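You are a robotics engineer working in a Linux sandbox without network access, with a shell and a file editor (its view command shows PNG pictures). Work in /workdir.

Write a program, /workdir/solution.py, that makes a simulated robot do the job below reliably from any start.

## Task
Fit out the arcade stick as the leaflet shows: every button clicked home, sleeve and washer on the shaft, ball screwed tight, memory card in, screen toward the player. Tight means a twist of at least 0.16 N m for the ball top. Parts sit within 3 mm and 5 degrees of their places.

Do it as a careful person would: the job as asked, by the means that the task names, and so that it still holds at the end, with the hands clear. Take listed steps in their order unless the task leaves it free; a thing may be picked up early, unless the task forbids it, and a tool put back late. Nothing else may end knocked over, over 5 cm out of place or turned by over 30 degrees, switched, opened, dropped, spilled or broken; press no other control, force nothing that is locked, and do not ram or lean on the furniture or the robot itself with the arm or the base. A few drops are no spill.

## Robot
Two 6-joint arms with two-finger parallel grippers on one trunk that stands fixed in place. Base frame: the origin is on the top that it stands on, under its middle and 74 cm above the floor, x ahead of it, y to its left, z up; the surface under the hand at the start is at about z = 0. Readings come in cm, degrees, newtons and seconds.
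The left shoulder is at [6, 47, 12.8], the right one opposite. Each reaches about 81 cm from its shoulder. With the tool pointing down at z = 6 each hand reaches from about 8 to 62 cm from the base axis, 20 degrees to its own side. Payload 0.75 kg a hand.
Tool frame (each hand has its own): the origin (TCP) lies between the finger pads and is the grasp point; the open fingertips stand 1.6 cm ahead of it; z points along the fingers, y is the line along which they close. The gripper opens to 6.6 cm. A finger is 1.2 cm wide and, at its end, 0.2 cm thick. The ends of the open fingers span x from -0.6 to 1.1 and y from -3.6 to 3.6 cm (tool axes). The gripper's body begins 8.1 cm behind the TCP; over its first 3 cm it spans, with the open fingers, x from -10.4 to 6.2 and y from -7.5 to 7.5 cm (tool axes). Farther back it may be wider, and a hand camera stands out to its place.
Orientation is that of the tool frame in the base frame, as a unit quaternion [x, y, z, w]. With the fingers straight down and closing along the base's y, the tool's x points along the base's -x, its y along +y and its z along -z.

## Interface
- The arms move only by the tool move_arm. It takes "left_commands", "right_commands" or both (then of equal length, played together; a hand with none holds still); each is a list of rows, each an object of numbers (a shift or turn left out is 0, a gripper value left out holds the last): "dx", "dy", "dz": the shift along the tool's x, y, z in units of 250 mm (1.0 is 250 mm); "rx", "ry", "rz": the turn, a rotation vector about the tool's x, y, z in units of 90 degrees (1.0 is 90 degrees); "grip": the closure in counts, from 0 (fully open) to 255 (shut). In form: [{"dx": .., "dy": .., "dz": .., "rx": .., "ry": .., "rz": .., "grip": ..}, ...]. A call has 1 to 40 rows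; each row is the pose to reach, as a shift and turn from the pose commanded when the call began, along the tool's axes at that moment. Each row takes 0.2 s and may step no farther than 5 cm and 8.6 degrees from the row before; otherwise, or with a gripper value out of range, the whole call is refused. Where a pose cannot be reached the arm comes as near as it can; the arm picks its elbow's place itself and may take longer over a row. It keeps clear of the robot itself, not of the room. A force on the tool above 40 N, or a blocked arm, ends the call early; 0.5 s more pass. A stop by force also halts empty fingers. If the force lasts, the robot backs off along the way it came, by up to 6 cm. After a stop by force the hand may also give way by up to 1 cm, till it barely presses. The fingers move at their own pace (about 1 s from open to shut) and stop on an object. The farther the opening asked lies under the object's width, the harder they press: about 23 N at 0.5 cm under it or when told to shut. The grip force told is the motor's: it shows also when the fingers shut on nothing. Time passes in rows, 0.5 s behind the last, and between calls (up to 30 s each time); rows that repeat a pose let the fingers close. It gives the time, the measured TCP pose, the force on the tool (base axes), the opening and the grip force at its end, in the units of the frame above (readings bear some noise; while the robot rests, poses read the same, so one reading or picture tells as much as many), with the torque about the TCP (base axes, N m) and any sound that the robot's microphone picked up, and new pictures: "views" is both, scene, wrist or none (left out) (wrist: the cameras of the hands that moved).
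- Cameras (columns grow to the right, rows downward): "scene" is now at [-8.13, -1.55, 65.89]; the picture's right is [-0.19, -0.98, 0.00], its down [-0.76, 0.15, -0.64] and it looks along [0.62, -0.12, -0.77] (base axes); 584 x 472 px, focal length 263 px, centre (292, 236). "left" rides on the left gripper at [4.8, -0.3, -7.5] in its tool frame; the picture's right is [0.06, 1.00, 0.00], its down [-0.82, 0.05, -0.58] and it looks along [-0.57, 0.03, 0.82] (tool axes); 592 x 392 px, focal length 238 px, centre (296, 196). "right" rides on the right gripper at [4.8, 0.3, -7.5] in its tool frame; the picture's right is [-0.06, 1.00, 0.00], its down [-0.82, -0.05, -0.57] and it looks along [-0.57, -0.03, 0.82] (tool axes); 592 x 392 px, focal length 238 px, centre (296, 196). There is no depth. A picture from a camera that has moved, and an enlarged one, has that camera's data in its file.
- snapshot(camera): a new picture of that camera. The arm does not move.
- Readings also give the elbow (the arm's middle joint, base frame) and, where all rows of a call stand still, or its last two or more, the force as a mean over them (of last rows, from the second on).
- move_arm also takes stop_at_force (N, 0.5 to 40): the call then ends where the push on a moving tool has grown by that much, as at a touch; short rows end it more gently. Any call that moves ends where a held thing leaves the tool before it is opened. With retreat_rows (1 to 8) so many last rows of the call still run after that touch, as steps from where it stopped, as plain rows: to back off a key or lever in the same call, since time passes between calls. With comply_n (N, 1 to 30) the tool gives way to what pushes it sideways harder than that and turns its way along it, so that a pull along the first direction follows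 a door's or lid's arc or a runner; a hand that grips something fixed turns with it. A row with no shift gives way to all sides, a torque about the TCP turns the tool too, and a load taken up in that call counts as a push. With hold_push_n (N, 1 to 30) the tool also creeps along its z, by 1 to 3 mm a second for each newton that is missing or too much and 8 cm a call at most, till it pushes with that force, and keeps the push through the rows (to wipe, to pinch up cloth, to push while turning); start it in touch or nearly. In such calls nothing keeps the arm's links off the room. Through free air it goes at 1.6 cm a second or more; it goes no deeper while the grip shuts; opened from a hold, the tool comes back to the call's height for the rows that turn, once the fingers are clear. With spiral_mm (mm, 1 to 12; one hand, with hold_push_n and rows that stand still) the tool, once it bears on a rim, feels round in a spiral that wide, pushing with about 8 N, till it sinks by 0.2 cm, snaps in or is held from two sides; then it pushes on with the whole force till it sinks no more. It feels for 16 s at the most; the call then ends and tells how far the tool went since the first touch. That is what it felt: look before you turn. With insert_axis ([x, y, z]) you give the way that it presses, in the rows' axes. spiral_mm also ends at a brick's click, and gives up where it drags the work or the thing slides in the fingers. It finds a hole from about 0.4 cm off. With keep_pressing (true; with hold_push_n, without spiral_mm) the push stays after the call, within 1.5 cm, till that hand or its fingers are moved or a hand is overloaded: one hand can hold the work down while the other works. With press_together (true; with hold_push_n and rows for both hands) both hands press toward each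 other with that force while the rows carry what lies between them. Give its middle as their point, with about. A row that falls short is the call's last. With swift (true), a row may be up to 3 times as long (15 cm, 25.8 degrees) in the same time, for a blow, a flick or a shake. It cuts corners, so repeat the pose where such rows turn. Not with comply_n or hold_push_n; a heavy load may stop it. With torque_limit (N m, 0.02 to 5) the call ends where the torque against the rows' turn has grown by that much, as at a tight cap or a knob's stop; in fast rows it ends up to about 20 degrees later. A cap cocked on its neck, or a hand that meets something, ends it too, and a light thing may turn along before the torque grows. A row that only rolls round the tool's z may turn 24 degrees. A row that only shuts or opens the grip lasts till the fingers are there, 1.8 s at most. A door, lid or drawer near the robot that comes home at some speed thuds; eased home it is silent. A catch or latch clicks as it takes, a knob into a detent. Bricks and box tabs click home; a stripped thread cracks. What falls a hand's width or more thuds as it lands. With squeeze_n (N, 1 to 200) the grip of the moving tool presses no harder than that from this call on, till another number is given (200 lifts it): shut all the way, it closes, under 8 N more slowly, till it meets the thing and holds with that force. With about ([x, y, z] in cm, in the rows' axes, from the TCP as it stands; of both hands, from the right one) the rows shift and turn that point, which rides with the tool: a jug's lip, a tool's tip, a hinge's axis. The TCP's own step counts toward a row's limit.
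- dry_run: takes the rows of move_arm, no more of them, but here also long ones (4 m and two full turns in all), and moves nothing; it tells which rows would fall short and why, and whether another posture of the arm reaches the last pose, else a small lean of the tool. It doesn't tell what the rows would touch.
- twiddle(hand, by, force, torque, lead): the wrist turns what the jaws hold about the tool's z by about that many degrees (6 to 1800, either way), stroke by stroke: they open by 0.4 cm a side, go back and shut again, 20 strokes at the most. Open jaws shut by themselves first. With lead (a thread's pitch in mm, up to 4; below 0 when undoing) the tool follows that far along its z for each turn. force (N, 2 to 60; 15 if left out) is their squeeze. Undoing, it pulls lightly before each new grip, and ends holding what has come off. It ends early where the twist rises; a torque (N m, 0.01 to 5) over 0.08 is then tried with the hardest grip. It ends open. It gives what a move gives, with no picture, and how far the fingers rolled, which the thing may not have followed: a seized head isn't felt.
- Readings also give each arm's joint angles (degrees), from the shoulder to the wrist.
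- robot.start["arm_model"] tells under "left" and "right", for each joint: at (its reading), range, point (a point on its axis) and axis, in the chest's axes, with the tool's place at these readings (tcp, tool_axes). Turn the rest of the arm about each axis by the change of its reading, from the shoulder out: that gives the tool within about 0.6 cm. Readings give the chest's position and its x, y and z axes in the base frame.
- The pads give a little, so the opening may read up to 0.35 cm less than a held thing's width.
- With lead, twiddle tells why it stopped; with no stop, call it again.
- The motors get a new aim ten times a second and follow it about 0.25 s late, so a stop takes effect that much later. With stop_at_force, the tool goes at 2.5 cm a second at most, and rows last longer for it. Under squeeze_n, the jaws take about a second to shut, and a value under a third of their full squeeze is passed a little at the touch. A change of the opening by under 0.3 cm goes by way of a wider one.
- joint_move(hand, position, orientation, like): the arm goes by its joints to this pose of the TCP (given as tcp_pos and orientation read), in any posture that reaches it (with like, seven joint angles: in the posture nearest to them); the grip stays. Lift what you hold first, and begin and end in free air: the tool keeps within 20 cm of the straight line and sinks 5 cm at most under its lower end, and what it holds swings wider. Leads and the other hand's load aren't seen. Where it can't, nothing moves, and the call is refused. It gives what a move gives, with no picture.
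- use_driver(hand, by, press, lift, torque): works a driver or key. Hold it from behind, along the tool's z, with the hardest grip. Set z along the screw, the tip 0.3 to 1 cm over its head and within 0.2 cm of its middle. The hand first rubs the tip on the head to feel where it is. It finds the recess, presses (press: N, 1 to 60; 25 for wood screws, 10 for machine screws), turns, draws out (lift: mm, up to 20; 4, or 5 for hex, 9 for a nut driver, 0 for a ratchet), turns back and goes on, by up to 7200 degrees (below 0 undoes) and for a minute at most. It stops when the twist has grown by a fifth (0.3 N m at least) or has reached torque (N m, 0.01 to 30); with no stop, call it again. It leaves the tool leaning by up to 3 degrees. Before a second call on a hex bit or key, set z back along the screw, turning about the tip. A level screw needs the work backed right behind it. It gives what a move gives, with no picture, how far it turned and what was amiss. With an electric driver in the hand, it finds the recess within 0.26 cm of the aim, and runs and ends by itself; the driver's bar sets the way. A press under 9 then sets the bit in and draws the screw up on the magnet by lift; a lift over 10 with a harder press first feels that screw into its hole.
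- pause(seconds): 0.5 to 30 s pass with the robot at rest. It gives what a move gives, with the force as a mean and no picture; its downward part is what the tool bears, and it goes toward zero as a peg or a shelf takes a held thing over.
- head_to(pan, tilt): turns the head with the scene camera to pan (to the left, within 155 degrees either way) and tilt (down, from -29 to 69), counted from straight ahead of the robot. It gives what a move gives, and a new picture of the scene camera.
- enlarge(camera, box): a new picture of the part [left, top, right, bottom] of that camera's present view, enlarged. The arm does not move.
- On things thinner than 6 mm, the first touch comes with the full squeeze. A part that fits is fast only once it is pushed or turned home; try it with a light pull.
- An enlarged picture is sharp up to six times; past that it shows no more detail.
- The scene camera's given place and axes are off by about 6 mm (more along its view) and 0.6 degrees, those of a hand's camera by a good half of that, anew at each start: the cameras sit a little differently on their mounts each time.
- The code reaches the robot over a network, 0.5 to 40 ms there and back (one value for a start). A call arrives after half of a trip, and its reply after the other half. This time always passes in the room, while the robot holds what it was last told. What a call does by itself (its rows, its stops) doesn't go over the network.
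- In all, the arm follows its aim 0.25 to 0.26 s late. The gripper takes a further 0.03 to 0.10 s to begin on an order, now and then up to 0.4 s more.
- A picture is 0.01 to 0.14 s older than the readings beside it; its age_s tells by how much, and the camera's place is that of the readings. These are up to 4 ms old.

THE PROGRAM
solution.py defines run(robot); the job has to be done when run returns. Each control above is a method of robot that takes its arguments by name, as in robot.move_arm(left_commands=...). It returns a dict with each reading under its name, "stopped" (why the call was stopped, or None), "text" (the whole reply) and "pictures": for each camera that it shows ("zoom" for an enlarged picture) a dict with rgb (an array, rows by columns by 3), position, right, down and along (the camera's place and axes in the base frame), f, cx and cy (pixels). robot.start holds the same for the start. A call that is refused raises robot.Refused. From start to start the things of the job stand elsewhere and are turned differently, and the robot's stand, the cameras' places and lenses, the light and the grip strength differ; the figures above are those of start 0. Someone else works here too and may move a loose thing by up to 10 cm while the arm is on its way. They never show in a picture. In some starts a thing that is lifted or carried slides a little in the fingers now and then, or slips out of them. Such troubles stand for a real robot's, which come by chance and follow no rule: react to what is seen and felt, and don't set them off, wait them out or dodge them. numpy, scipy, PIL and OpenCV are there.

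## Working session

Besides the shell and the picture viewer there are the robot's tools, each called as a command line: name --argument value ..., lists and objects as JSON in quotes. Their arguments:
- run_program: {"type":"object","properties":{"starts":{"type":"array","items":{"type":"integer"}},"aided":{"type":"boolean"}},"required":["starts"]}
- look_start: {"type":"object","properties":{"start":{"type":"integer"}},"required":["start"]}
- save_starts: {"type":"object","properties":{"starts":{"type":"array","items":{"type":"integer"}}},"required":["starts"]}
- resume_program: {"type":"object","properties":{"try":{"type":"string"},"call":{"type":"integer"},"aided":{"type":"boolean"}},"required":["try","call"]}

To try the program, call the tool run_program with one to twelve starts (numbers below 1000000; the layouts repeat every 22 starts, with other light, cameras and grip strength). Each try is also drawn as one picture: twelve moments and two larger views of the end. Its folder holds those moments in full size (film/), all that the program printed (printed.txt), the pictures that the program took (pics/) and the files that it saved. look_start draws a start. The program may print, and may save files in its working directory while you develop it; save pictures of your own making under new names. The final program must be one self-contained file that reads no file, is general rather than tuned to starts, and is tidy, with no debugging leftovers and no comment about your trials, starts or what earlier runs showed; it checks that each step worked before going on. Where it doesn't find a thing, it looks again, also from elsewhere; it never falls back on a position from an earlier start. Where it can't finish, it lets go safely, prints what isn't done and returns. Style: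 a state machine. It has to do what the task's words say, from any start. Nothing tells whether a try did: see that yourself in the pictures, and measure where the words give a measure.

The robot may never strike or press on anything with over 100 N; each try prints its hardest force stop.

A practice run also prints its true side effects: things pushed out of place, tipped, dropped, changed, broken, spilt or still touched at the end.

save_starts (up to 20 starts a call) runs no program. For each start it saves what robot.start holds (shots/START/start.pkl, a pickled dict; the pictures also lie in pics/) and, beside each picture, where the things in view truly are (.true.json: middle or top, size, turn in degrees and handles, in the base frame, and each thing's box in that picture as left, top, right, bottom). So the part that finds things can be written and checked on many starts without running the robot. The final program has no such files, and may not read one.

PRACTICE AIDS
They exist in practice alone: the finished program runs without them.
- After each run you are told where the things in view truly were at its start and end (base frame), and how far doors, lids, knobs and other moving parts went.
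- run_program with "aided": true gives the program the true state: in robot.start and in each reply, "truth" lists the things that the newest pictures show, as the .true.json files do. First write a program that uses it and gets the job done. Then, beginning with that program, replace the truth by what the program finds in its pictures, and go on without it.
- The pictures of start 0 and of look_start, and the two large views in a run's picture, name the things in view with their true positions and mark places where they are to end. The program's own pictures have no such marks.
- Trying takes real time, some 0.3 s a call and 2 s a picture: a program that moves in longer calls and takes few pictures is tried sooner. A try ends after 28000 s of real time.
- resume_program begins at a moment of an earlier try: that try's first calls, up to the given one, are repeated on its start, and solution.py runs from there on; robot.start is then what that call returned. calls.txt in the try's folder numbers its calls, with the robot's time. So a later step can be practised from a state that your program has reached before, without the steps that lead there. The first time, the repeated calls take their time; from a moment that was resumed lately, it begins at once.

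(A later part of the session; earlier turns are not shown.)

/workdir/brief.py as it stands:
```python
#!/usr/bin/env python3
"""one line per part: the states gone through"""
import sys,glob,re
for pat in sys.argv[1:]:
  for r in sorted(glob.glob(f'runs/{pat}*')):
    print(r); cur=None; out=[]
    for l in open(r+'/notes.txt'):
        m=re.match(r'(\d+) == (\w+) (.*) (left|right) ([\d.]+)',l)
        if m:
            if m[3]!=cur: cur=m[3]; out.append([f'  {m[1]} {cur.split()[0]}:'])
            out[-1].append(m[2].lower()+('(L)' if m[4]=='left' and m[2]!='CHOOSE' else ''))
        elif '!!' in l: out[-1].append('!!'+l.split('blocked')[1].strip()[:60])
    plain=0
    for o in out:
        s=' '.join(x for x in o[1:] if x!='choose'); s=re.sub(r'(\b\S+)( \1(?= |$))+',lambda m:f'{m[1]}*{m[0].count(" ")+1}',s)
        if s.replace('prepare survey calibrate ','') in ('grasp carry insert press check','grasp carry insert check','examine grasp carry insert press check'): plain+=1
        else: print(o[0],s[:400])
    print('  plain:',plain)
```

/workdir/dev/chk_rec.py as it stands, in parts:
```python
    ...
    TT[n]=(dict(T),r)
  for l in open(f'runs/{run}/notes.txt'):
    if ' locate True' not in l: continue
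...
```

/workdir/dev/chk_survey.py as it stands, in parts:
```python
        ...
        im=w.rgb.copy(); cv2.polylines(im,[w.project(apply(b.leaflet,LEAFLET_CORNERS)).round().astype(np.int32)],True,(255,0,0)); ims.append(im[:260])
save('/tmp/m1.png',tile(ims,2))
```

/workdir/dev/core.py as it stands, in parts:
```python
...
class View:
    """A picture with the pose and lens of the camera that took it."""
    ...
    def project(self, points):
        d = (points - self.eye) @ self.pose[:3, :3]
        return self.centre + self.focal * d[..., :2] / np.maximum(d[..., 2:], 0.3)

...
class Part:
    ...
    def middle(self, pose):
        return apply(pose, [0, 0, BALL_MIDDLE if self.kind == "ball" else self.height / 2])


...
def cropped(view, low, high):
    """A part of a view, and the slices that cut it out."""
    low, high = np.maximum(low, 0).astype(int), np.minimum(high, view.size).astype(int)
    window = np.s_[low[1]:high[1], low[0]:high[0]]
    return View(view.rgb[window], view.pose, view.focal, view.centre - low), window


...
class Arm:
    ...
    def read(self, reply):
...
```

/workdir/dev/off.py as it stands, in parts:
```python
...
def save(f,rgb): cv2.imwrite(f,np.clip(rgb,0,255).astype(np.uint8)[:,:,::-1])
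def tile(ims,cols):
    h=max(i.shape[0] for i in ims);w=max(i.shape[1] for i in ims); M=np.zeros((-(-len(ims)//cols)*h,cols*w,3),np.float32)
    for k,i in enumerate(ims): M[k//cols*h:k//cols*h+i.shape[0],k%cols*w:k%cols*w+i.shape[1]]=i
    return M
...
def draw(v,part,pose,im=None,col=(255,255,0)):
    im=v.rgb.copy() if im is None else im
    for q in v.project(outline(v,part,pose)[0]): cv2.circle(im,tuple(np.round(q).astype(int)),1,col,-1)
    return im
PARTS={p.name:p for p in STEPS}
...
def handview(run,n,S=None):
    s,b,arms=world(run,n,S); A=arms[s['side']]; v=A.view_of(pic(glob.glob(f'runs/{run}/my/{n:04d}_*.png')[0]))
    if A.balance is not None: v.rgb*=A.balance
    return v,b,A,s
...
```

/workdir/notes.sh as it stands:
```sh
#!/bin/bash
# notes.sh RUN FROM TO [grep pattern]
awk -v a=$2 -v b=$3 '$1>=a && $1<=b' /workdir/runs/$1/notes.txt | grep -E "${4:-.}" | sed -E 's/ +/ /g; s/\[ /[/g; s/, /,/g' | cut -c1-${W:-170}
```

run_program --starts '[1,3,5,6,7,10]' --aided true

```text
start 1: the program ran to its end; ended at 2463 s after 1300 calls; force stops 0; side effects: none; picture: runs/031_start1/film.png
truly, at the start (base frame, cm): arcade stick case middle [29.2, -13.5, 4.5], turned -89.0 degrees; shaft sleeve middle [22.8, 15.9, 1.3], turned -179.0 degrees; dust washer middle [25.4, 4.8, 1.9], turned -90.0 degrees; memory card middle [43.6, -5.8, 3.3], turned 135.0 degrees; large red button middle [44.8, -15.6, 1.5], turned -73.0 degrees; large yellow button middle [15.3, -30.3, 1.5], turned 115.0 degrees; large green button middle [35.8, -46.3, 1.5], turned 92.0 degrees; large blue button middle [16.2, -2.1, 1.5], turned -87.0 degrees; large white button middle [42.2, -27.9, 1.5], turned -176.0 degrees; large purple button middle [16.3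, -16.6, 1.5], turned 75.0 degrees; small orange button middle [39.5, -34.1, 1.5], turned 125.0 degrees; small pink button middle [2.0, -33.5, 1.5], turned 80.0 degrees; ball top middle [42.8, 0.7, 1.6], turned -175.0 degrees; peg holder middle [25.4, 4.8, 1.2], turned -90.0 degrees; leaflet middle [59.2, -14.0, 13.3], turned -90.0 degrees; new fan middle [23.3, 35.5, 2.8], turned -90.0 degrees
truly, at the end (base frame, cm): arcade stick case middle [29.1, -13.6, 4.5], turned -88.0 degrees; shaft sleeve middle [27.7, -4.9, 6.6], turned -66.0 degrees; dust washer middle [25.0, -7.5, 5.4], turned 85.0 degrees; memory card middle [35.3, -11.2, 5.0], turned -88.0 degrees; large red button middle [30.3, -18.6, 6.4], turned 61.0 degrees; large yellow button middle [24.7, -14.9, 6.2], turned -110.0 degrees; large green button middle [26.0, -22.1, 6.2], turned 15.0 degrees; large blue button middle [28.6, -15.1, 4.6], turned 37.0 degrees; large white button middle [23.6, -40.8, 1.6], turned -105.0 degrees; large purple button middle [30.1, -22.7, 4.6], turned 160.0 degrees; small orange button middle [35.5, -20.3, 4.6], turned 103.0 degrees; small pink button middle [55.0, -55.6, 1.3], turned 138.0 degrees; ball top middle [27.7, -4.9, 9.7], turned -179.0 degrees; new fan middle [23.3, 35.5, 2.8], turned -90.0 degrees; fan holder middle [23.3, 35.5, 0.9], turned -90.0 degrees; red scrap tray middle [36.3, 34.0, 1.3], turned -90.0 degrees
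purple button: CARRY was cut short (test drop)
purple button: PUT_DOWN was cut short (out of reach)
purple button: RECOVER was cut short (out of reach)
purple button: RECOVER was cut short (out of reach)
purple button: RECOVER was cut short (out of reach)
purple button: RECOVER was cut short (out of reach)
purple button: RECOVER was cut short (out of reach)
white button: CARRY was cut short (test drop)
white button: no progress in SEARCH
blue button: CARRY was cut short (test drop)
green button: CARRY was cut short (test drop)
green button: no progress in SURVEY
yellow button: CARRY was cut short (test drop)
yellow button: no progress in SURVEY
red button: CARRY was cut short (test drop)
red button: no progress in SURVEY
pink button: CARRY was cut short (test drop)
pink button: no progress in GRASP
orange button: CARRY was cut short (test drop)
memory card: CARRY was cut short (test drop)
sleeve: CARRY was cut short (test drop)
washer: CARRY was cut short (test drop)
washer: no progress in SURVEY
ball top: PUT_DOWN was cut short (test drop)
The arcade stick is fitted out.

start 3: the program ran to its end; ended at 2058 s after 1164 calls; force stops 1, the hardest at 41 N; side effects: stick yellow on the floor; picture: runs/031_start3/film.png
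truly, at the start (base frame, cm): arcade stick case middle [27.4, -16.9, 4.5], turned -93.0 degrees; shaft sleeve middle [31.9, 3.3, 1.3], turned -131.0 degrees; dust washer middle [15.2, 7.1, 1.9], turned -93.0 degrees; memory card middle [43.2, 16.2, 3.3], turned -34.0 degrees; large red button middle [50.7, -38.3, 1.5], turned 165.0 degrees; large yellow button middle [42.5, -22.8, 1.5], turned 5.0 degrees; large green button middle [20.3, -42.3, 1.5], turned 80.0 degrees; large blue button middle [26.5, -35.3, 1.5], turned 112.0 degrees; large white button middle [43.2, -47.9, 1.5], turned 18.0 degrees; large purple button middle [34.4, -40.8, 1.5], turned 163.0 degrees; small orange button middle [11.2, -17.5, 1.5], turned 4.0 degrees; small pink button middle [40.9, -33.1, 1.5], turned -64.0 degrees; ball top middle [42.2, 4.4, 1.6], turned 15.0 degrees; peg holder middle [15.2, 7.1, 1.2], turned -93.0 degrees; leaflet middle [57.5, -11.2, 13.3], turned -87.0 degrees; red scrap tray middle [36.3, 34.0, 1.3], turned -90.0 degrees
truly, at the end (base frame, cm): arcade stick case middle [27.3, -17.0, 4.5], turned -93.0 degrees; shaft sleeve middle [27.9, -6.0, 6.0], turned 129.0 degrees; dust washer middle [26.4, -8.2, 6.1], turned 108.0 degrees; memory card middle [33.7, -15.1, 5.0], turned -93.0 degrees; large red button middle [47.5, -58.1, 1.6], turned -57.0 degrees; large green button middle [23.7, -25.1, 6.4], turned 122.0 degrees; large blue button middle [22.6, -17.7, 6.2], turned -37.0 degrees; large white button middle [27.8, -22.3, 4.6], turned 53.0 degrees; large purple button middle [24.1, -21.5, 6.2], turned -54.0 degrees; small orange button middle [56.1, -43.4, 1.3], turned -53.0 degrees; small pink button middle [27.5, -26.1, 3.2], turned 121.0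 degrees; ball top middle [26.6, -8.1, 9.7], turned 99.0 degrees; new fan middle [23.3, 35.5, 2.8], turned -90.0 degrees; fan holder middle [23.3, 35.5, 0.9], turned -90.0 degrees; red scrap tray middle [36.3, 34.0, 1.3], turned -90.0 degrees; memory module middle [20.0, -62.5, 2.4], turned 0.0 degrees
purple button: CARRY was cut short (test drop)
purple button: no progress in SURVEY
white button: CARRY was cut short (test drop)
blue button: CARRY was cut short (test drop)
blue button: no progress in SURVEY
green button: CARRY was cut short (test drop)
green button: PRESS was cut short (stopped in row 7 (right hand): the force on the tool passed its limit at 41 N (the readings are from after the stop); the commanded pose is now the measured one)
green button: no progress in SURVEY
yellow button: CARRY was cut short (test drop)
yellow button: no progress in SEARCH
red button: CARRY was cut short (test drop)
red button: no progress in GRASP
pink button: CARRY was cut short (test drop)
pink button: no progress in SEARCH
orange button: CARRY was cut short (test drop)
orange button: no progress in GRASP
memory card: PUT_DOWN was cut short (test drop)
sleeve: CARRY was cut short (test drop)
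sleeve: no progress in SURVEY
washer: CARRY was cut short (test drop)
washer: no progress in SEARCH
ball top: PUT_DOWN was cut short (test drop)
The arcade stick is fitted out.

start 5: the program ran to its end; ended at 2066 s after 1064 calls; force stops 0; side effects: none; picture: runs/031_start5/film.png
truly, at the start (base frame, cm): arcade stick case middle [27.8, -13.4, 4.5], turned -89.0 degrees; shaft sleeve middle [8.6, -18.0, 1.3], turned -26.0 degrees; dust washer middle [23.5, 10.6, 1.9], turned -94.0 degrees; memory card middle [38.1, 9.7, 3.3], turned -110.0 degrees; large red button middle [13.1, -30.5, 1.5], turned 118.0 degrees; large yellow button middle [29.9, -32.2, 1.5], turned -99.0 degrees; large green button middle [25.8, -46.8, 1.5], turned -52.0 degrees; large blue button middle [53.7, -43.9, 1.5], turned -171.0 degrees; large white button middle [40.0, -36.1, 1.5], turned 150.0 degrees; large purple button middle [13.5, -11.0, 1.5], turned 54.0 degrees; small orange button middle [25.0, -38.8, 1.5], turned 1.0 degrees; small pink button middle [40.8, -17.1, 1.5], turned -130.0 degrees; ball top middle [11.2, 2.7, 1.6], turned -14.0 degrees; leaflet middle [59.2, 53.0, 13.3], turned -90.0 degrees; red scrap tray middle [36.3, 34.0, 1.3], turned -90.0 degrees; new fan middle [23.3, 35.5, 2.8], turned -90.0 degrees
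truly, at the end (base frame, cm): arcade stick case middle [27.6, -13.5, 4.5], turned -88.0 degrees; shaft sleeve middle [26.1, -4.7, 6.6], turned -171.0 degrees; dust washer middle [24.5, 7.0, 0.6], turned -102.0 degrees; memory card middle [42.6, -48.8, 0.8], turned -90.0 degrees; large red button middle [23.0, -14.4, 4.6], turned -61.0 degrees; large yellow button middle [24.5, -18.2, 4.6], turned 28.0 degrees; large green button middle [24.2, -22.1, 6.2], turned -36.0 degrees; large blue button middle [48.2, -47.5, 1.5], turned 28.0 degrees; large white button middle [28.5, -18.7, 4.6], turned -170.0 degrees; large purple button middle [28.4, -22.8, 6.2], turned 10.0 degrees; small orange button middle [47.8, -27.5, 1.6], turned -173.0 degrees; small pink button middle [35.1, -27.0, 6.5], turned 178.0 degrees; ball top middle [26.1, -4.7, 9.7], turned -60.0 degrees; new fan middle [23.3, 35.5, 2.8], turned -90.0 degrees; fan holder middle [23.3, 35.5, 0.9], turned -90.0 degrees; red scrap tray middle [36.3, 34.0, 1.3], turned -90.0 degrees
purple button: CARRY was cut short (test drop)
purple button: no progress in SURVEY
white button: CARRY was cut short (test drop)
blue button: CARRY was cut short (test drop)
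blue button: no progress in GRASP
green button: CARRY was cut short (test drop)
green button: no progress in SURVEY
yellow button: CARRY was cut short (test drop)
red button: CARRY was cut short (test drop)
pink button: CARRY was cut short (test drop)
pink button: no progress in SURVEY
orange button: CARRY was cut short (test drop)
orange button: no progress in SURVEY
memory card: CARRY was cut short (test drop)
memory card: no progress in SURVEY
sleeve: CARRY was cut short (test drop)
washer: CARRY was cut short (test drop)
washer: no progress in SURVEY
ball top: CARRY was cut short (test drop)
The arcade stick is fitted out.

start 6: the program ran to its end; ended at 2471 s after 1178 calls; force stops 0; side effects: none; picture: runs/031_start6/film.png
truly, at the start (base frame, cm): arcade stick case middle [31.9, -17.3, 4.5], turned -89.0 degrees; shaft sleeve middle [19.3, -18.5, 1.3], turned -38.0 degrees; dust washer middle [39.8, 1.6, 1.9], turned -86.0 degrees; memory card middle [44.9, -24.5, 3.3], turned 83.0 degrees; large red button middle [40.6, -39.2, 1.5], turned 123.0 degrees; large yellow button middle [46.3, -36.2, 1.5], turned -175.0 degrees; large green button middle [13.7, -25.6, 1.5], turned -136.0 degrees; large blue button middle [18.5, -48.3, 1.5], turned -72.0 degrees; large white button middle [42.9, -50.6, 1.5], turned 9.0 degrees; large purple button middle [52.1, -42.4, 1.5], turned 37.0 degrees; small orange button middle [22.9, -35.3, 1.5], turned -94.0 degrees; small pink button middle [34.3, -44.2, 1.5], turned -144.0 degrees; ball top middle [27.4, 10.1, 1.6], turned -127.0 degrees; leaflet middle [64.2, 48.0, 13.3], turned -90.0 degrees; new fan middle [28.3, 30.5, 2.8], turned -90.0 degrees; red scrap tray middle [41.3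, 29.0, 1.3], turned -90.0 degrees
truly, at the end (base frame, cm): arcade stick case middle [31.9, -17.3, 4.5], turned -89.0 degrees; shaft sleeve middle [30.6, -8.5, 6.6], turned 123.0 degrees; dust washer middle [30.5, -8.5, 5.4], turned -163.0 degrees; memory card middle [48.5, -18.2, 0.8], turned -46.0 degrees; large red button middle [27.3, -18.2, 4.6], turned 167.0 degrees; large yellow button middle [21.5, -24.3, 1.6], turned -178.0 degrees; large green button middle [49.5, -49.3, 1.5], turned 61.0 degrees; large blue button middle [31.3, -18.8, 4.6], turned -126.0 degrees; large white button middle [21.8, -57.5, 1.6], turned -151.0 degrees; large purple button middle [32.7, -26.4, 4.7], turned -146.0 degrees; small orange button middle [19.6, -42.3, 1.3], turned 133.0 degrees; small pink button middle [21.6, -48.3, 1.3], turned -17.0 degrees; ball top middle [43.7, -44.4, 1.7], turned -135.0 degrees; new fan middle [28.3, 30.5, 2.8], turned -90.0 degrees; fan holder middle [28.3, 30.5, 0.9], turned -90.0 degrees; red scrap tray middle [41.3, 29.0, 1.3], turned -90.0 degrees
purple button: CARRY was cut short (test drop)
purple button: no progress in SURVEY
white button: CARRY was cut short (test drop)
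white button: no progress in SEARCH
blue button: CARRY was cut short (test drop)
green button: CARRY was cut short (test drop)
green button: GRASP was cut short (out of reach)
green button: GRASP was cut short (out of reach)
green button: GRASP was cut short (out of reach)
green button: no progress in SURVEY
yellow button: CARRY was cut short (test drop)
yellow button: no progress in SURVEY
red button: CARRY was cut short (test drop)
pink button: GRASP was cut short (out of reach)
pink button: GRASP was cut short (out of reach)
pink button: GRASP was cut short (out of reach)
pink button: GRASP was cut short (out of reach)
pink button: GRASP was cut short (out of reach)
pink button: GRASP was cut short (out of reach)
pink button: no progress in SURVEY
orange button: CARRY was cut short (test drop)
orange button: GRASP was cut short (out of reach)
orange button: GRASP was cut short (out of reach)
orange button: GRASP was cut short (out of reach)
orange button: GRASP was cut short (out of reach)
orange button: GRASP was cut short (out of reach)
orange button: no progress in SURVEY
memory card: CARRY was cut short (test drop)
memory card: no progress in SURVEY
sleeve: PUT_DOWN was cut short (test drop)
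washer: CARRY was cut short (test drop)
ball top: PUT_DOWN was cut short (test drop)
ball top: no progress in GRASP
The arcade stick is fitted out.

start 7: the program ran to its end; ended at 2640 s after 1437 calls; force stops 0; side effects: none; picture: runs/031_start7/film.png
truly, at the start (base frame, cm): arcade stick case middle [27.9, -13.1, 4.5], turned -91.0 degrees; shaft sleeve middle [37.6, 7.8, 1.3], turned 62.0 degrees; dust washer middle [22.1, 10.2, 1.9], turned -95.0 degrees; memory card middle [5.6, -8.4, 3.3], turned -109.0 degrees; large red button middle [18.3, -37.8, 1.5], turned 8.0 degrees; large yellow button middle [30.6, -31.8, 1.5], turned 65.0 degrees; large green button middle [44.0, -32.6, 1.5], turned -86.0 degrees; large blue button middle [42.3, -26.1, 1.5], turned -7.0 degrees; large white button middle [44.2, -18.2, 1.5], turned 87.0 degrees; large purple button middle [38.4, -34.6, 1.5], turned -1.0 degrees; small orange button middle [44.3, -13.1, 1.5], turned 111.0 degrees; small pink button middle [27.7, -43.5, 1.5], turned 45.0 degrees; ball top middle [36.9, 13.8, 1.6], turned 13.0 degrees; peg holder middle [22.1, 10.2, 1.2], turned -95.0 degrees; leaflet middle [58.7, -11.0, 13.3], turned -92.0 degrees; new fan middle [23.3, 35.5, 2.8], turned -90.0 degrees
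truly, at the end (base frame, cm): arcade stick case middle [27.9, -13.1, 4.5], turned -91.0 degrees; shaft sleeve middle [26.8, -4.3, 6.6], turned -103.0 degrees; dust washer middle [26.9, -4.3, 5.4], turned 28.0 degrees; memory card middle [34.2, -11.0, 5.0], turned -91.0 degrees; large red button middle [23.3, -13.9, 4.6], turned -125.0 degrees; large yellow button middle [24.5, -17.7, 4.6], turned 50.0 degrees; large green button middle [24.3, -21.7, 6.1], turned 102.0 degrees; large blue button middle [27.3, -14.6, 4.6], turned 63.0 degrees; large white button middle [46.6, -23.4, 1.6], turned 172.0 degrees; large purple button middle [30.4, -25.8, 6.8], turned -116.0 degrees; small orange button middle [34.0, -20.0, 4.6], turned 142.0 degrees; small pink button middle [33.9, -23.9, 4.7], turned 75.0 degrees; ball top middle [44.0, -45.0, 1.7], turned -33.0 degrees; new fan middle [23.3, 35.5, 2.8], turned -90.0 degrees; fan holder middle [23.3, 35.5, 0.9], turned -90.0 degrees; red scrap tray middle [36.3, 34.0, 1.3], turned -90.0 degrees
purple button: CARRY was cut short (test drop)
purple button: no progress in CHECK
white button: CARRY was cut short (test drop)
white button: no progress in SEARCH
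blue button: CARRY was cut short (test drop)
green button: CARRY was cut short (test drop)
green button: no progress in SURVEY
yellow button: CARRY was cut short (test drop)
red button: CARRY was cut short (test drop)
pink button: CARRY was cut short (test drop)
pink button: no progress in SURVEY
orange button: CARRY was cut short (test drop)
memory card: CARRY was cut short (test drop)
sleeve: CARRY was cut short (test drop)
washer: CARRY was cut short (test drop)
ball top: CARRY was cut short (test drop)
ball top: no progress in GRASP
The arcade stick is fitted out.

start 10: the program ran to its end; ended at 1390 s after 837 calls; force stops 0; side effects: none; picture: runs/031_start10/film.png
truly, at the start (base frame, cm): arcade stick case middle [23.6, -13.4, 4.5], turned -102.0 degrees; shaft sleeve middle [46.5, 3.3, 1.3], turned -149.0 degrees; dust washer middle [25.1, 10.5, 1.9], turned -105.0 degrees; memory card middle [42.5, 4.3, 3.3], turned -82.0 degrees; large red button middle [27.0, -37.9, 1.5], turned 146.0 degrees; large yellow button middle [42.7, -33.8, 1.5], turned 24.0 degrees; large green button middle [17.0, -34.7, 1.5], turned 65.0 degrees; large blue button middle [41.6, -41.1, 1.5], turned 78.0 degrees; large white button middle [51.4, -33.2, 1.5], turned 156.0 degrees; large purple button middle [24.5, -46.4, 1.5], turned -12.0 degrees; small orange button middle [35.8, -34.8, 1.5], turned -118.0 degrees; small pink button middle [40.8, -24.6, 1.5], turned 166.0 degrees; ball top middle [42.3, -6.8, 1.6], turned -48.0 degrees; leaflet middle [59.1, 53.0, 13.3], turned -90.0 degrees; red scrap tray middle [36.3, 34.0, 1.3], turned -90.0 degrees; processor fan middle [35.0, -63.5, 0.8], turned -90.0 degrees
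truly, at the end (base frame, cm): arcade stick case middle [23.5, -13.5, 4.5], turned -102.0 degrees; shaft sleeve middle [24.2, -4.6, 6.6], turned 114.0 degrees; dust washer middle [27.9, -1.7, 5.4], turned 9.0 degrees; memory card middle [30.0, -12.6, 5.0], turned -102.0 degrees; large red button middle [18.6, -13.5, 6.2], turned 59.0 degrees; large yellow button middle [45.1, -25.5, 1.6], turned -62.0 degrees; large green button middle [23.4, -29.7, 1.6], turned 82.0 degrees; large blue button middle [22.6, -14.8, 4.6], turned -148.0 degrees; large white button middle [23.1, -18.8, 4.6], turned -67.0 degrees; large purple button middle [22.3, -22.5, 4.6], turned 175.0 degrees; small orange button middle [28.1, -21.4, 4.6], turned 0.0 degrees; small pink button middle [27.3, -25.2, 4.6], turned -175.0 degrees; ball top middle [24.2, -4.6, 9.7], turned 103.0 degrees; new fan middle [23.3, 35.5, 2.8], turned -90.0 degrees; fan holder middle [23.3, 35.5, 0.9], turned -90.0 degrees; red scrap tray middle [36.3, 34.0, 1.3], turned -90.0 degrees
purple button: CARRY was cut short (test drop)
white button: CARRY was cut short (test drop)
blue button: CARRY was cut short (test drop)
green button: CARRY was cut short (test drop)
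green button: no progress in SEARCH
yellow button: CARRY was cut short (test drop)
yellow button: no progress in SURVEY
red button: CARRY was cut short (test drop)
pink button: CARRY was cut short (test drop)
orange button: CARRY was cut short (test drop)
memory card: CARRY was cut short (test drop)
sleeve: CARRY was cut short (test drop)
washer: CARRY was cut short (test drop)
washer: no progress in SURVEY
ball top: CARRY was cut short (test drop)
The arcade stick is fitted out.
```

```bash
cd /workdir; ./brief.py 031 | sed 's/grasp carry !!test drop recover survey/DROP/; s/grasp carry insert press check/OK/'
```

```text
runs/031_start1
  0 purple: prepare survey calibrate DROP grasp put_down grasp put_down !!out of reach recover !!out of reach recover !!out of reach recover !!out of reach recover !!out of reach recover !!out of reach recover put_down grasp survey OK
  128 white: DROP search*10 survey search*2 finish !!GAVE UP white button
  181 blue: DROP OK
  237 green: DROP grasp carry insert press*2 check*2 press check*2 survey grasp survey grasp survey grasp survey grasp finish !!GAVE UP green button
  341 yellow: DROP grasp survey grasp survey grasp survey grasp survey grasp finish !!GAVE UP yellow button
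  401 red: DROP grasp survey grasp survey grasp survey grasp survey grasp finish !!GAVE UP red button
  462 pink: DROP grasp*2 put_down grasp put_down grasp put_down grasp put_down grasp put_down grasp put_down grasp put_down finish !!GAVE UP pink button
  632 orange: DROP grasp put_down OK
  715 memory: examine DROP examine grasp put_down examine grasp put_down examine grasp put_down examine grasp put_down examine grasp carry insert*3 press check
  914 sleeve: calibrate(L) grasp(L) carry(L) !!test drop recover(L) survey(L) grasp(L) carry(L)*2 insert(L) check(L)
  983 washer: DROP*5 finish !!GAVE UP washer
  1026 ball: examine grasp put_down !!test drop recover survey examine grasp carry insert*3 put_down examine grasp put_down examine grasp put_down examine grasp put_down examine grasp carry insert thread screw*7 tighten check finish
  plain: 0
runs/031_start10
  0 purple: prepare survey calibrate DROP OK
  67 white: DROP grasp put_down OK
  145 blue: DROP OK
  202 green: DROP search*6 survey search*4 survey grasp survey search*2 finish !!GAVE UP green button
  272 yellow: DROP*5 finish !!GAVE UP yellow button
  313 red: DROP OK*2
  366 pink: DROP OK
  422 orange: DROP OK
  481 memory: examine DROP examine grasp put_down examine grasp put_down examine OK
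  596 sleeve: grasp survey calibrate(L) grasp(L) carry(L) !!test drop recover(L) survey(L) grasp carry insert check
  663 washer: grasp(L) carry(L) !!test drop recover(L) survey(L)*5 finish(L) !!GAVE UP washer
  707 ball: examine(L) DROP examine grasp put_down examine grasp carry insert thread screw*7 tighten check finish
  plain: 0
runs/031_start3
  0 purple: prepare survey calibrate DROP grasp survey grasp survey grasp survey grasp finish !!GAVE UP purple button
  65 white: DROP OK
  116 blue: grasp survey DROP grasp survey grasp survey grasp survey grasp finish !!GAVE UP blue button
  183 green: DROP grasp put_down grasp carry insert press !!stopped in row 7 (right hand): the force on the tool passed  recover survey OK*2 survey grasp survey grasp survey grasp finish !!GAVE UP green button
  317 yellow: DROP search*10 survey search*2 finish !!GAVE UP yellow button
  369 red: DROP grasp put_down grasp put_down grasp put_down grasp put_down grasp put_down grasp put_down grasp put_down grasp put_down finish !!GAVE UP red button
  550 pink: DROP search grasp*3 survey search*7 grasp*3 survey search*2 survey search*2 finish !!GAVE UP pink button
  651 orange: DROP grasp*2 put_down grasp*6 finish !!GAVE UP orange button
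  752 memory: examine calibrate(L) grasp(L) put_down(L) !!test drop recover(L) survey(L) examine(L) grasp put_down examine*2 OK
  847 sleeve: DROP*3 grasp survey*2 finish !!GAVE UP sleeve
  895 washer: DROP grasp carry insert check*2 survey search*10 survey search*2 finish !!GAVE UP washer
  983 ball: examine survey examine grasp put_down !!test drop recover survey examine grasp put_down examine grasp put_down examine grasp put_down examine grasp carry insert thread screw*7 tighten check finish
  plain: 0
runs/031_start5
  0 purple: prepare survey calibrate DROP grasp survey grasp survey grasp survey grasp finish !!GAVE UP purple button
  64 white: DROP grasp survey grasp survey OK
  137 blue: DROP OK*2 survey grasp carry insert*2 put_down grasp put_down grasp put_down grasp put_down grasp put_down grasp put_down grasp put_down finish !!GAVE UP blue button
  350 green: DROP grasp survey grasp survey grasp survey grasp survey grasp finish !!GAVE UP green button
  411 yellow: DROP OK
  467 red: DROP grasp carry insert*3 put_down OK
  562 pink: DROP grasp survey grasp survey grasp survey grasp survey grasp finish !!GAVE UP pink button
  624 orange: DROP*5 finish !!GAVE UP orange button
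  667 memory: examine DROP examine calibrate(L) examine(L) grasp(L) put_down(L) examine(L) grasp put_down examine grasp survey examine grasp survey examine grasp survey examine grasp survey examine grasp finish !!GAVE UP memory card
  798 sleeve: DROP grasp put_down grasp carry insert check
  867 washer: grasp(L) carry(L) !!test drop recover(L) survey(L)*5 finish(L) !!GAVE UP washer
  913 ball: examine(L) DROP examine grasp put_down examine grasp put_down examine grasp carry insert thread screw*7 tighten check finish
  plain: 0
runs/031_start6
  0 purple: prepare survey calibrate DROP grasp survey grasp survey grasp survey grasp finish !!GAVE UP purple button
  67 white: DROP search*10 survey search*2 finish !!GAVE UP white button
  119 blue: DROP grasp survey grasp survey grasp survey grasp survey grasp carry insert*3 put_down OK
  257 green: DROP grasp survey grasp put_down grasp put_down grasp put_down grasp survey grasp !!out of reach recover survey grasp !!out of reach recover survey grasp !!out of reach recover finish !!GAVE UP green button
  380 yellow: DROP*5 finish !!GAVE UP yellow button
  424 red: DROP OK
  482 pink: grasp !!out of reach recover survey grasp !!out of reach recover survey grasp !!out of reach recover survey grasp !!out of reach recover survey grasp !!out of reach recover survey grasp !!out of reach recover finish !!GAVE UP pink button
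  541 orange: DROP grasp !!out of reach recover survey grasp !!out of reach recover survey grasp !!out of reach recover survey grasp !!out of reach recover survey grasp !!out of reach recover finish !!GAVE UP orange button
  610 memory: examine DROP examine survey examine survey examine survey examine survey examine finish !!GAVE UP memory card
  677 sleeve: grasp put_down !!test drop recover survey grasp*6 carry insert check
  786 washer: grasp survey grasp survey grasp survey DROP grasp carry insert check
  862 ball: examine grasp put_down !!test drop recover survey examine calibrate(L) grasp(L) put_down(L) examine(L) grasp carry insert*3 put_down examine grasp*2 examine grasp put_down examine grasp put_down examine grasp carry insert*3 put_down examine grasp put_down examine finish !!GAVE UP ball top
  plain: 0
runs/031_start7
  0 purple: prepare survey calibrate DROP OK*2 press check*2 press check*2 press check*2 press check*2 press check*2 press check*2 press check*2 press check*2 press check*2 press finish !!GAVE UP purple button
  120 white: DROP search*10 survey search*2 finish !!GAVE UP white button
  176 blue: DROP search OK
  232 green: DROP OK*2 press check*2 press check*2 press check*2 press check*2 press check*2 press check*2 survey grasp survey grasp survey grasp survey grasp finish !!GAVE UP green button
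  356 yellow: DROP OK*2 press check
  419 red: DROP grasp survey grasp survey grasp put_down grasp put_down OK
  537 pink: DROP*5 finish !!GAVE UP pink button
  579 orange: DROP grasp carry*2 insert press check
  644 memory: examine DROP search*2 examine grasp put_down examine grasp put_down examine grasp put_down examine grasp put_down examine grasp put_down examine grasp put_down examine grasp put_down examine OK
  899 sleeve: calibrate(L) grasp(L) carry(L) !!test drop recover(L) survey(L) grasp(L) put_down(L) grasp put_down grasp put_down grasp carry insert check
  1024 washer: grasp(L) carry(L) !!test drop recover(L) survey(L) grasp carry insert check
  1079 ball: examine grasp(L) carry(L) !!test drop recover(L) survey(L) examine(L) grasp put_down examine grasp carry insert*3 put_down examine grasp put_down examine grasp put_down examine grasp put_down examine grasp put_down examine grasp put_down examine grasp put_down examine finish !!GAVE UP ball top
  plain: 0
```

```bash
cd /workdir && W=140 ./notes.sh 031_start3 20 50 'locate|choose|DROP'; W=140 ./notes.sh 031_start1 345 425 'locate|choose|DROP'|head -14; W=140 ./notes.sh 031_start5 562 590 'locate|choose|DROP'; cat > dev/lastpic.py <<'E'
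"""crops around a part's believed place in the last failed locate before a call: RUN:CALL ..."""
from off import *
import re
ims=[]
for a in sys.argv[1:]:
    run,n=a.split(':'); N=[int(m) for m in re.findall(r'(\d+) locate',open(f'runs/{run}/notes.txt').read()) if int(m)<=int(n)][-1]
    v,b,A,s=handview(run,N); part=PARTS[s['part']]; pose=b.loose[part]; c=v.project(part.middle(pose))
    w,_=cropped(v,c-[70,55],c+[70,55]); k=2.5; w=View(cv2.resize(w.rgb,None,fx=k,fy=k,interpolation=cv2.INTER_CUBIC),w.pose,w.focal*k,(w.centre+.5)*k-.5)
    im=draw(w,part,pose); cv2.putText(im,f'{run} {N}',(2,12),0,.45,(255,255,255)); ims.append(im)
save('/tmp/m1.png',tile(ims,4))
E
rm -f /tmp/m?.png; ./py dev/lastpic.py 031_start3:64 031_start3:182 031_start1:400 031_start1:461 031_start1:340 031_start5:63 031_start5:410 031_start5:623 031_start6:66 031_start7:355 031_start5:797 031_start6:676
```

```text
27 DROP purple button [28.23 -26.63 11.23]
36 choose 8.7 right 6.5 [27.56 -24.55 7.64 -52. 0. ]
38 locate True 0 0.14 [27.54 -26.84 6.31 -84.95 3. ] [([27.6,-25.7,6.2],-178.0,46)]
45 choose 8.7 right 6.5 [27.46 -24.52 7.64 -52. 0. ]
47 locate True 0 0.17 [27.56 -27.03 6.23 -84.93 3.51] [([27.6,-25.7,6.2],-178.0,46)]
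345 locate False 0 0.97 [14.94 -29.93 0.04 0.02 -0. ] [([15.3,-30.3,1.5],115.0,0)]
354 DROP yellow button [24.53 -19.09 11.65]
363 choose 8.9 right 6.6 [24.11 -12.99 7.64 -36.77 -36.77]
365 locate True 0 0.14 [24.86 -15.07 6.77 -62.81 -57.27] [([24.8,-14.7,6.2],-111.0,132)]
372 choose 8.9 right 6.6 [23.96 -12.99 7.64 -36.77 -36.77]
374 locate True 0 0.21 [25.49 -15.48 6.16 -58.79 -61.39] [([24.8,-14.7,6.2],-111.0,132)]
381 choose 8.9 right 6.6 [24.27 -13.01 7.64 -36.77 -36.77]
383 locate True 0 0.14 [25.17 -14.85 6.63 -57.57 -62.54] [([24.8,-14.7,6.2],-111.0,132)]
390 choose 8.9 right 6.6 [24.1 -13.01 7.64 -36.77 -36.77]
392 locate True 0 0.16 [24.94 -15.16 6.66 -62.52 -57.59] [([24.8,-14.7,6.2],-111.0,132)]
399 choose 8.9 right 6.6 [23.95 -13.01 7.64 -36.77 -36.77]
401 locate True 0 0.15 [24.86 -15.04 6.75 -62.12 -58.01] [([24.8,-14.7,6.2],-111.0,132)]
401 choose 0.0 right 0.0 [45.48 -14.5 2.98 0. -0. ]
403 locate True 1.0 0.95 [44.48 -15.49 -0.28 -0. 0. ] [([44.8,-15.6,1.5],-73.0,0)]
562 choose 0.0 right 0.0 [41.38 -16.63 3.05 0. -0. ]
564 locate True 0.79 0.82 [40.77 -16.72 -0.09 -0.01 0.01] [([40.8,-17.1,1.5],-130.0,0)]
566 locate False 0 0.86 [40.76 -16.77 -0.02 0.01 -0.03] [([40.8,-17.1,1.5],-130.0,0)]
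577 DROP pink button [34.47 -23.11 13. ]
586 choose 11.0 right 7.7 [34.96 -24.73 7.42 34.64 20. ]
588 locate True 0 0.4 [33.47 -22.55 6.02 72.61 44.18] [([34.4,-24.3,6.2],-134.0,52)]
```

View /tmp/m1.png

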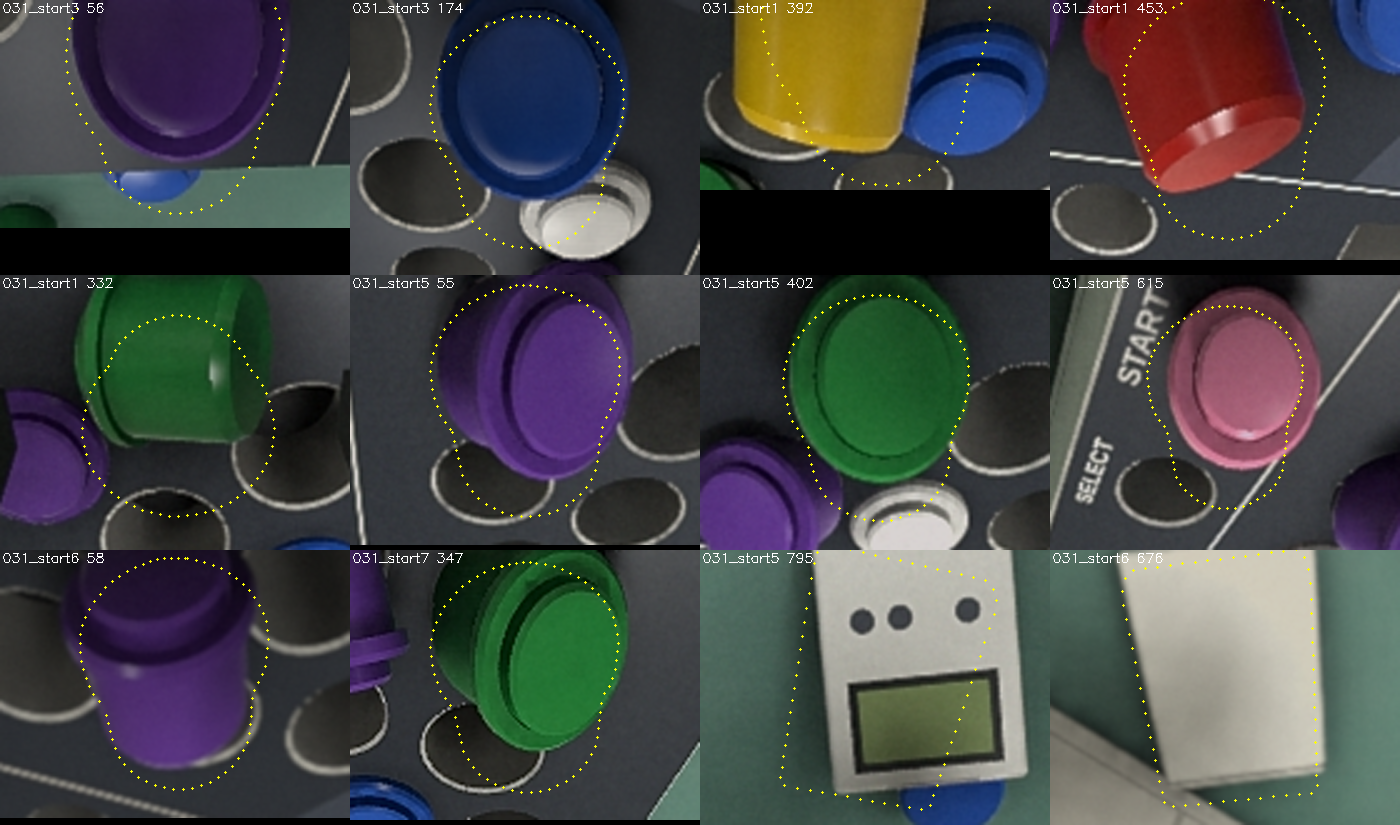

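```bash
cd /workdir && export W=135; ./notes.sh 031_start3 385 440 'locate True|choose|DROP|put |gripped'; echo; ./notes.sh 031_start1 480 540 'locate True|choose|DROP|put |gripped'; echo;  ./notes.sh 031_start3 670 725 'locate True|choose|DROP|put |gripped'; echo; ./notes.sh 031_start7 20 75 'locate True|choose|DROP|put |gripped|held|lowered|swept| in |check'; echo;  ./notes.sh 031_start7 670 860 'examined|choose|put |gripped'
```

```text
392 choose 12.5 right 0.4 [51.71 -43.97 2.35 -0. -0. ]
394 locate True 0.87 0.85 [51.97 -45.36 1.3 -81.9 -22.74] [([51.5,-44.0,1.6],-164.0,84)]
400 gripped [0.05 -0.03 0.09 -0.07 0.43] 3.18 3.35 hold [-2.02 -0.03 1.05 0.09 -85.03]
409 put [45.66 -47.97 1.45 -0.87 -85.5 ] [-1. 0.01 0.08]
411 choose 12.1 right 0.0 [43.6 -47.95 2.38 -0. -0. ]
413 locate True 0.97 0.96 [45.72 -48.25 1.27 0.6 -85.5 ] [([44.1,-48.4,1.6],-91.0,84)]
420 gripped [-0.05 -0.07 0.14 -0.15 0.49] 3.18 3.35 hold [-2.12 0.07 1.07 -0.01 -85.48]
429 put [45.71 -47.95 1.43 2.19 -85.58] [-1. -0.03 0.08]
431 choose 12.1 right 0.0 [43.64 -48.01 2.36 0. -0. ]
433 locate True 0.94 0.93 [45.8 -47.95 1.29 2.6 -85.57] [([44.1,-48.1,1.6],-89.0,85)]
438 gripped [0.01 -0.07 0.02 -0.05 0.37] 3.18 3.35 hold [-2.05 0.06 0.96 0.16 -85.35]

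485 choose 16.5 right 4.4 [42.92 -26.69 2.1 -0. 0. ]
487 locate True 1.0 1.0 [41.33 -29.59 1.16 -80.68 26.8 ] [([42.0,-28.1,1.3],-18.0,84)]
487 choose 23.6 right 10.2 [41.85 -28.02 1.79 36.06 -11.99]
489 locate True 0.97 0.97 [41.35 -29.62 1.14 -80.62 26.92] [([42.0,-28.1,1.3],-18.0,84)]
494 gripped [-0.18 -0.25 -0.04 -0.41 0.73] 2.58 2.75 hold [-1.44 0.09 -0.35 -0.17 57.61]
504 put [45.57 -48.04 1. -2.31 -85.4 ] [-1. 0.03 0.08]
506 choose 12.1 right 0.0 [43.51 -47.98 1.94 -0. -0. ]
508 locate True 1.0 1.0 [45.67 -48.03 1.13 -2.12 -85.4 ] [([44.5,-48.0,1.3],89.0,85)]
515 gripped [-0.07 -0.07 -0.01 -0.16 0.79] 2.58 2.75 hold [-2.14 0.08 0.92 -0.43 -85.79]
525 put [45.67 -47.87 0.95 0.92 -85.62] [-1. -0.01 0.08]
527 choose 12.1 right 0.0 [43.6 -47.9 1.88 0. -0. ]
529 locate True 1.0 0.99 [45.64 -47.89 1.17 0.15 -85.62] [([44.4,-47.9,1.3],91.0,85)]
535 gripped [-0.07 0.07 0.08 -0.16 0.55] 2.58 2.75 hold [-2.14 -0.07 1.01 -0.06 -85.55]

672 choose 0.0 right 0.0 [13.39 -17.69 3.06 0. -0. ]
674 locate True 0.65 0.39 [13.05 -17.94 0.57 -0.01 -0. ] [([13.1,-17.7,1.6],-165.0,136)]
674 choose 12.5 right 0.3 [13.77 -18.04 2.49 0. 0. ]
676 locate True 0.59 0.6 [11.78 -17.14 1.33 28.17 80.17] [([13.1,-17.7,1.6],-165.0,136)]
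683 gripped [-0.02 0.06 0.11 -0.68 -0.11] 2.59 2.75 hold [-2.03 0.03 1.05 0.25 -85.32]
689 put [45.65 -48.01 3.33 -0.75 -85.82] [-1. 0.01 0.07]
691 choose 12.2 right 0.0 [43.58 -47.99 4.25 -0. -0. ]
693 locate True 0 0.71 [45.05 -47.99 3.87 0.12 -85.82] [([56.1,-43.4,1.3],-53.0,84)]
700 gripped [-0.01 -0.04 0.17 -0.01 0.26] 0.0 2.75 hold [-2.08 0.04 1.08 -0.14 -86.08]
702 choose 14.5 right 2.2 [42.87 -47.99 4.37 -0. -0. ]
704 locate True 0 0.7 [44.98 -48.02 3.73 -0.21 -85.82] [([56.1,-43.4,1.3],-53.0,84)]
709 gripped [0.03 0.01 0.14 -0.13 0.27] 0.0 2.75 hold [-2.04 -0. 1.05 -0.26 -86.09]
711 choose 14.6 right 2.3 [42.86 -48.04 4.36 -0. -0. ]
713 locate True 0 0.7 [44.97 -48.01 3.82 -0.62 -85.82] [([56.1,-43.4,1.3],-53.0,84)]
719 gripped [0.02 0. 0.14 -0.23 0.5 ] 0.0 2.75 hold [-2.05 -0. 1.04 0.07 -86.32]
721 choose 14.5 right 2.3 [42.88 -48.01 4.38 -0. -0. ]
723 locate True 0 0.7 [44.98 -48.03 3.79 -0.12 -85.82] [([56.1,-43.4,1.3],-53.0,84)]

22 gripped [-0.06 -0.11 0.12 -0.37 0.6 ] 3.17 3.35 hold [0.13 0.1 3.19 -0.2 -0.7 ]
24 held [0.09 -0.03 3.17 0.66 0.11] 0.72 3.17
27 DROP purple button [28.78 -21.93 12.53]
36 choose 0.0 right 0.0 [27.88 -21.97 8.37 0. -0. ]
38 locate True 0.58 0.59 [27.6 -22.3 5.56 0. 0. ] [([28.1,-22.3,6.2],45.0,47)]
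43 gripped [-0.2 0.1 0.12 -0.23 0.7 ] 2.77 3.35 hold [0.14 -0.23 3.19 0.33 -0.65]
45 held [-0.3 -0.03 4.21 0.48 -5.81] 0.55 2.73
47 held [-0.3 0.01 4.13 -0.04 -7.05] 0.49 2.73
50 held [-0.63 -0. 5.04 -0.35 -11.21] 0.59 2.73
53 lowered [0.04 -0.06 -0.38 -0.95 -1.06] [-0.5 0. -0.7] [([28.6,-22.4,7.8],44.0,31)]
56 in True [0.01 -0.01 -0.97 0.15 -0.1 ] [-0.9 -0.9 -1.2] [([28.7,-22.4,7.2],44.0,32)]
62 check None [([28.1,-22.3,6.2],46.0,31)]
64 check 0.3197474899709456 [([28.1,-22.3,6.2],46.0,31)]
68 check None [([28.1,-22.3,6.2],46.0,31)]
70 check 0.3102351970584216 [([28.1,-22.3,6.2],46.0,31)]
74 check None [([28.1,-22.3,6.2],46.0,31)]

677 examined 14 [0.04 1. -0. ] [([31.9,-5.3,7.7],-92.0,90)]
677 choose 14.1 right 0.4 [31.82 -2.27 7.72 0. -0. ]
686 gripped [0.05 -0.09 -0.02 -0.5 0.09] 1.49 1.61 hold [6.06 0.05 0.24 -0.05 89.49]
697 put [47.13 -42.39 2.26 -43.27 78.03] [-0.87 -0.48 -0.01]
703 examined 97 [0.88 0.48 0. ] [([44.7,-44.1,2.4],29.0,90)]
703 choose 13.7 right 0.0 [46.84 -42. 2.09 0. -0. ]
715 gripped [0.02 0.01 0.17 -0.41 -0.02] 1.47 1.64 hold [6.17 -0.01 0.39 0.19 89.82]
726 put [47.01 -42.32 2.27 -44.26 77.8 ] [-0.87 -0.49 -0.01]
732 examined -115 [0.88 0.48 0. ] [([44.4,-44.1,2.4],-150.0,90)]
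732 choose 13.7 right 0.0 [46.55 -42.3 2.16 0. -0. ]
742 gripped [0.05 -0.04 0.12 -0.32 0.11] 1.49 1.63 hold [6.17 0.07 0.34 -0.12 89.75]
753 put [47.06 -42.37 2.23 -44.26 77.46] [-0.87 -0.5 -0.01]
759 examined 115 [0.86 0.5 0. ] [([44.7,-44.1,2.4],30.0,90)]
759 choose 13.7 right 0.0 [46.76 -41.85 2.07 0. -0. ]
766 gripped [0.03 0.02 0.07 0. 0.3 ] 1.47 1.64 hold [6.18 0.03 0.3 -0.43 89.74]
776 put [47.02 -42.35 2.24 -44.22 77.74] [-0.87 -0.49 -0.01]
782 examined -108 [0.88 0.48 0. ] [([44.3,-44.2,2.4],-151.0,90)]
782 choose 13.7 right 0.0 [46.49 -42.4 2.21 0. -0. ]
791 gripped [0.05 0.03 0.06 -0.32 0.11] 1.47 1.67 hold [6.21 0.05 0.28 -0.75 89.75]
802 put [47.04 -42.38 2.21 -44.12 77.81] [-0.87 -0.49 -0.01]
808 examined 115 [0.86 0.51 0. ] [([44.6,-44.1,2.4],29.0,90)]
808 choose 13.7 right 0.0 [46.72 -41.92 2.07 0. -0. ]
816 gripped [0.15 0.04 0.13 -0.05 0.52] 1.49 1.66 hold [6.29 0.07 0.38 -0.58 89.52]
827 put [47.03 -42.38 2.22 -43.39 78.18] [-0.87 -0.49 -0.01]
832 examined 79 [0.87 0.49 -0. ] [([44.5,-44.1,2.4],-151.0,90)]
832 choose 13.7 right 0.0 [46.86 -42.68 2.32 0. -0. ]
840 gripped [0. -0.12 -0.04 -0.16 0.97] 1.49 1.68 hold [6.09 0.15 0.26 -0.7 89.07]
851 put [47.13 -42.37 2.26 -43.27 78.11] [-0.87 -0.48 -0.01]
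856 examined -163 [-0.86 -0.5 -0.01] [([44.6,-44.1,2.4],29.0,90)]
856 choose 11.9 right 7.6 [42.24 -45.61 2.2 26.23 -44.9 ]
```

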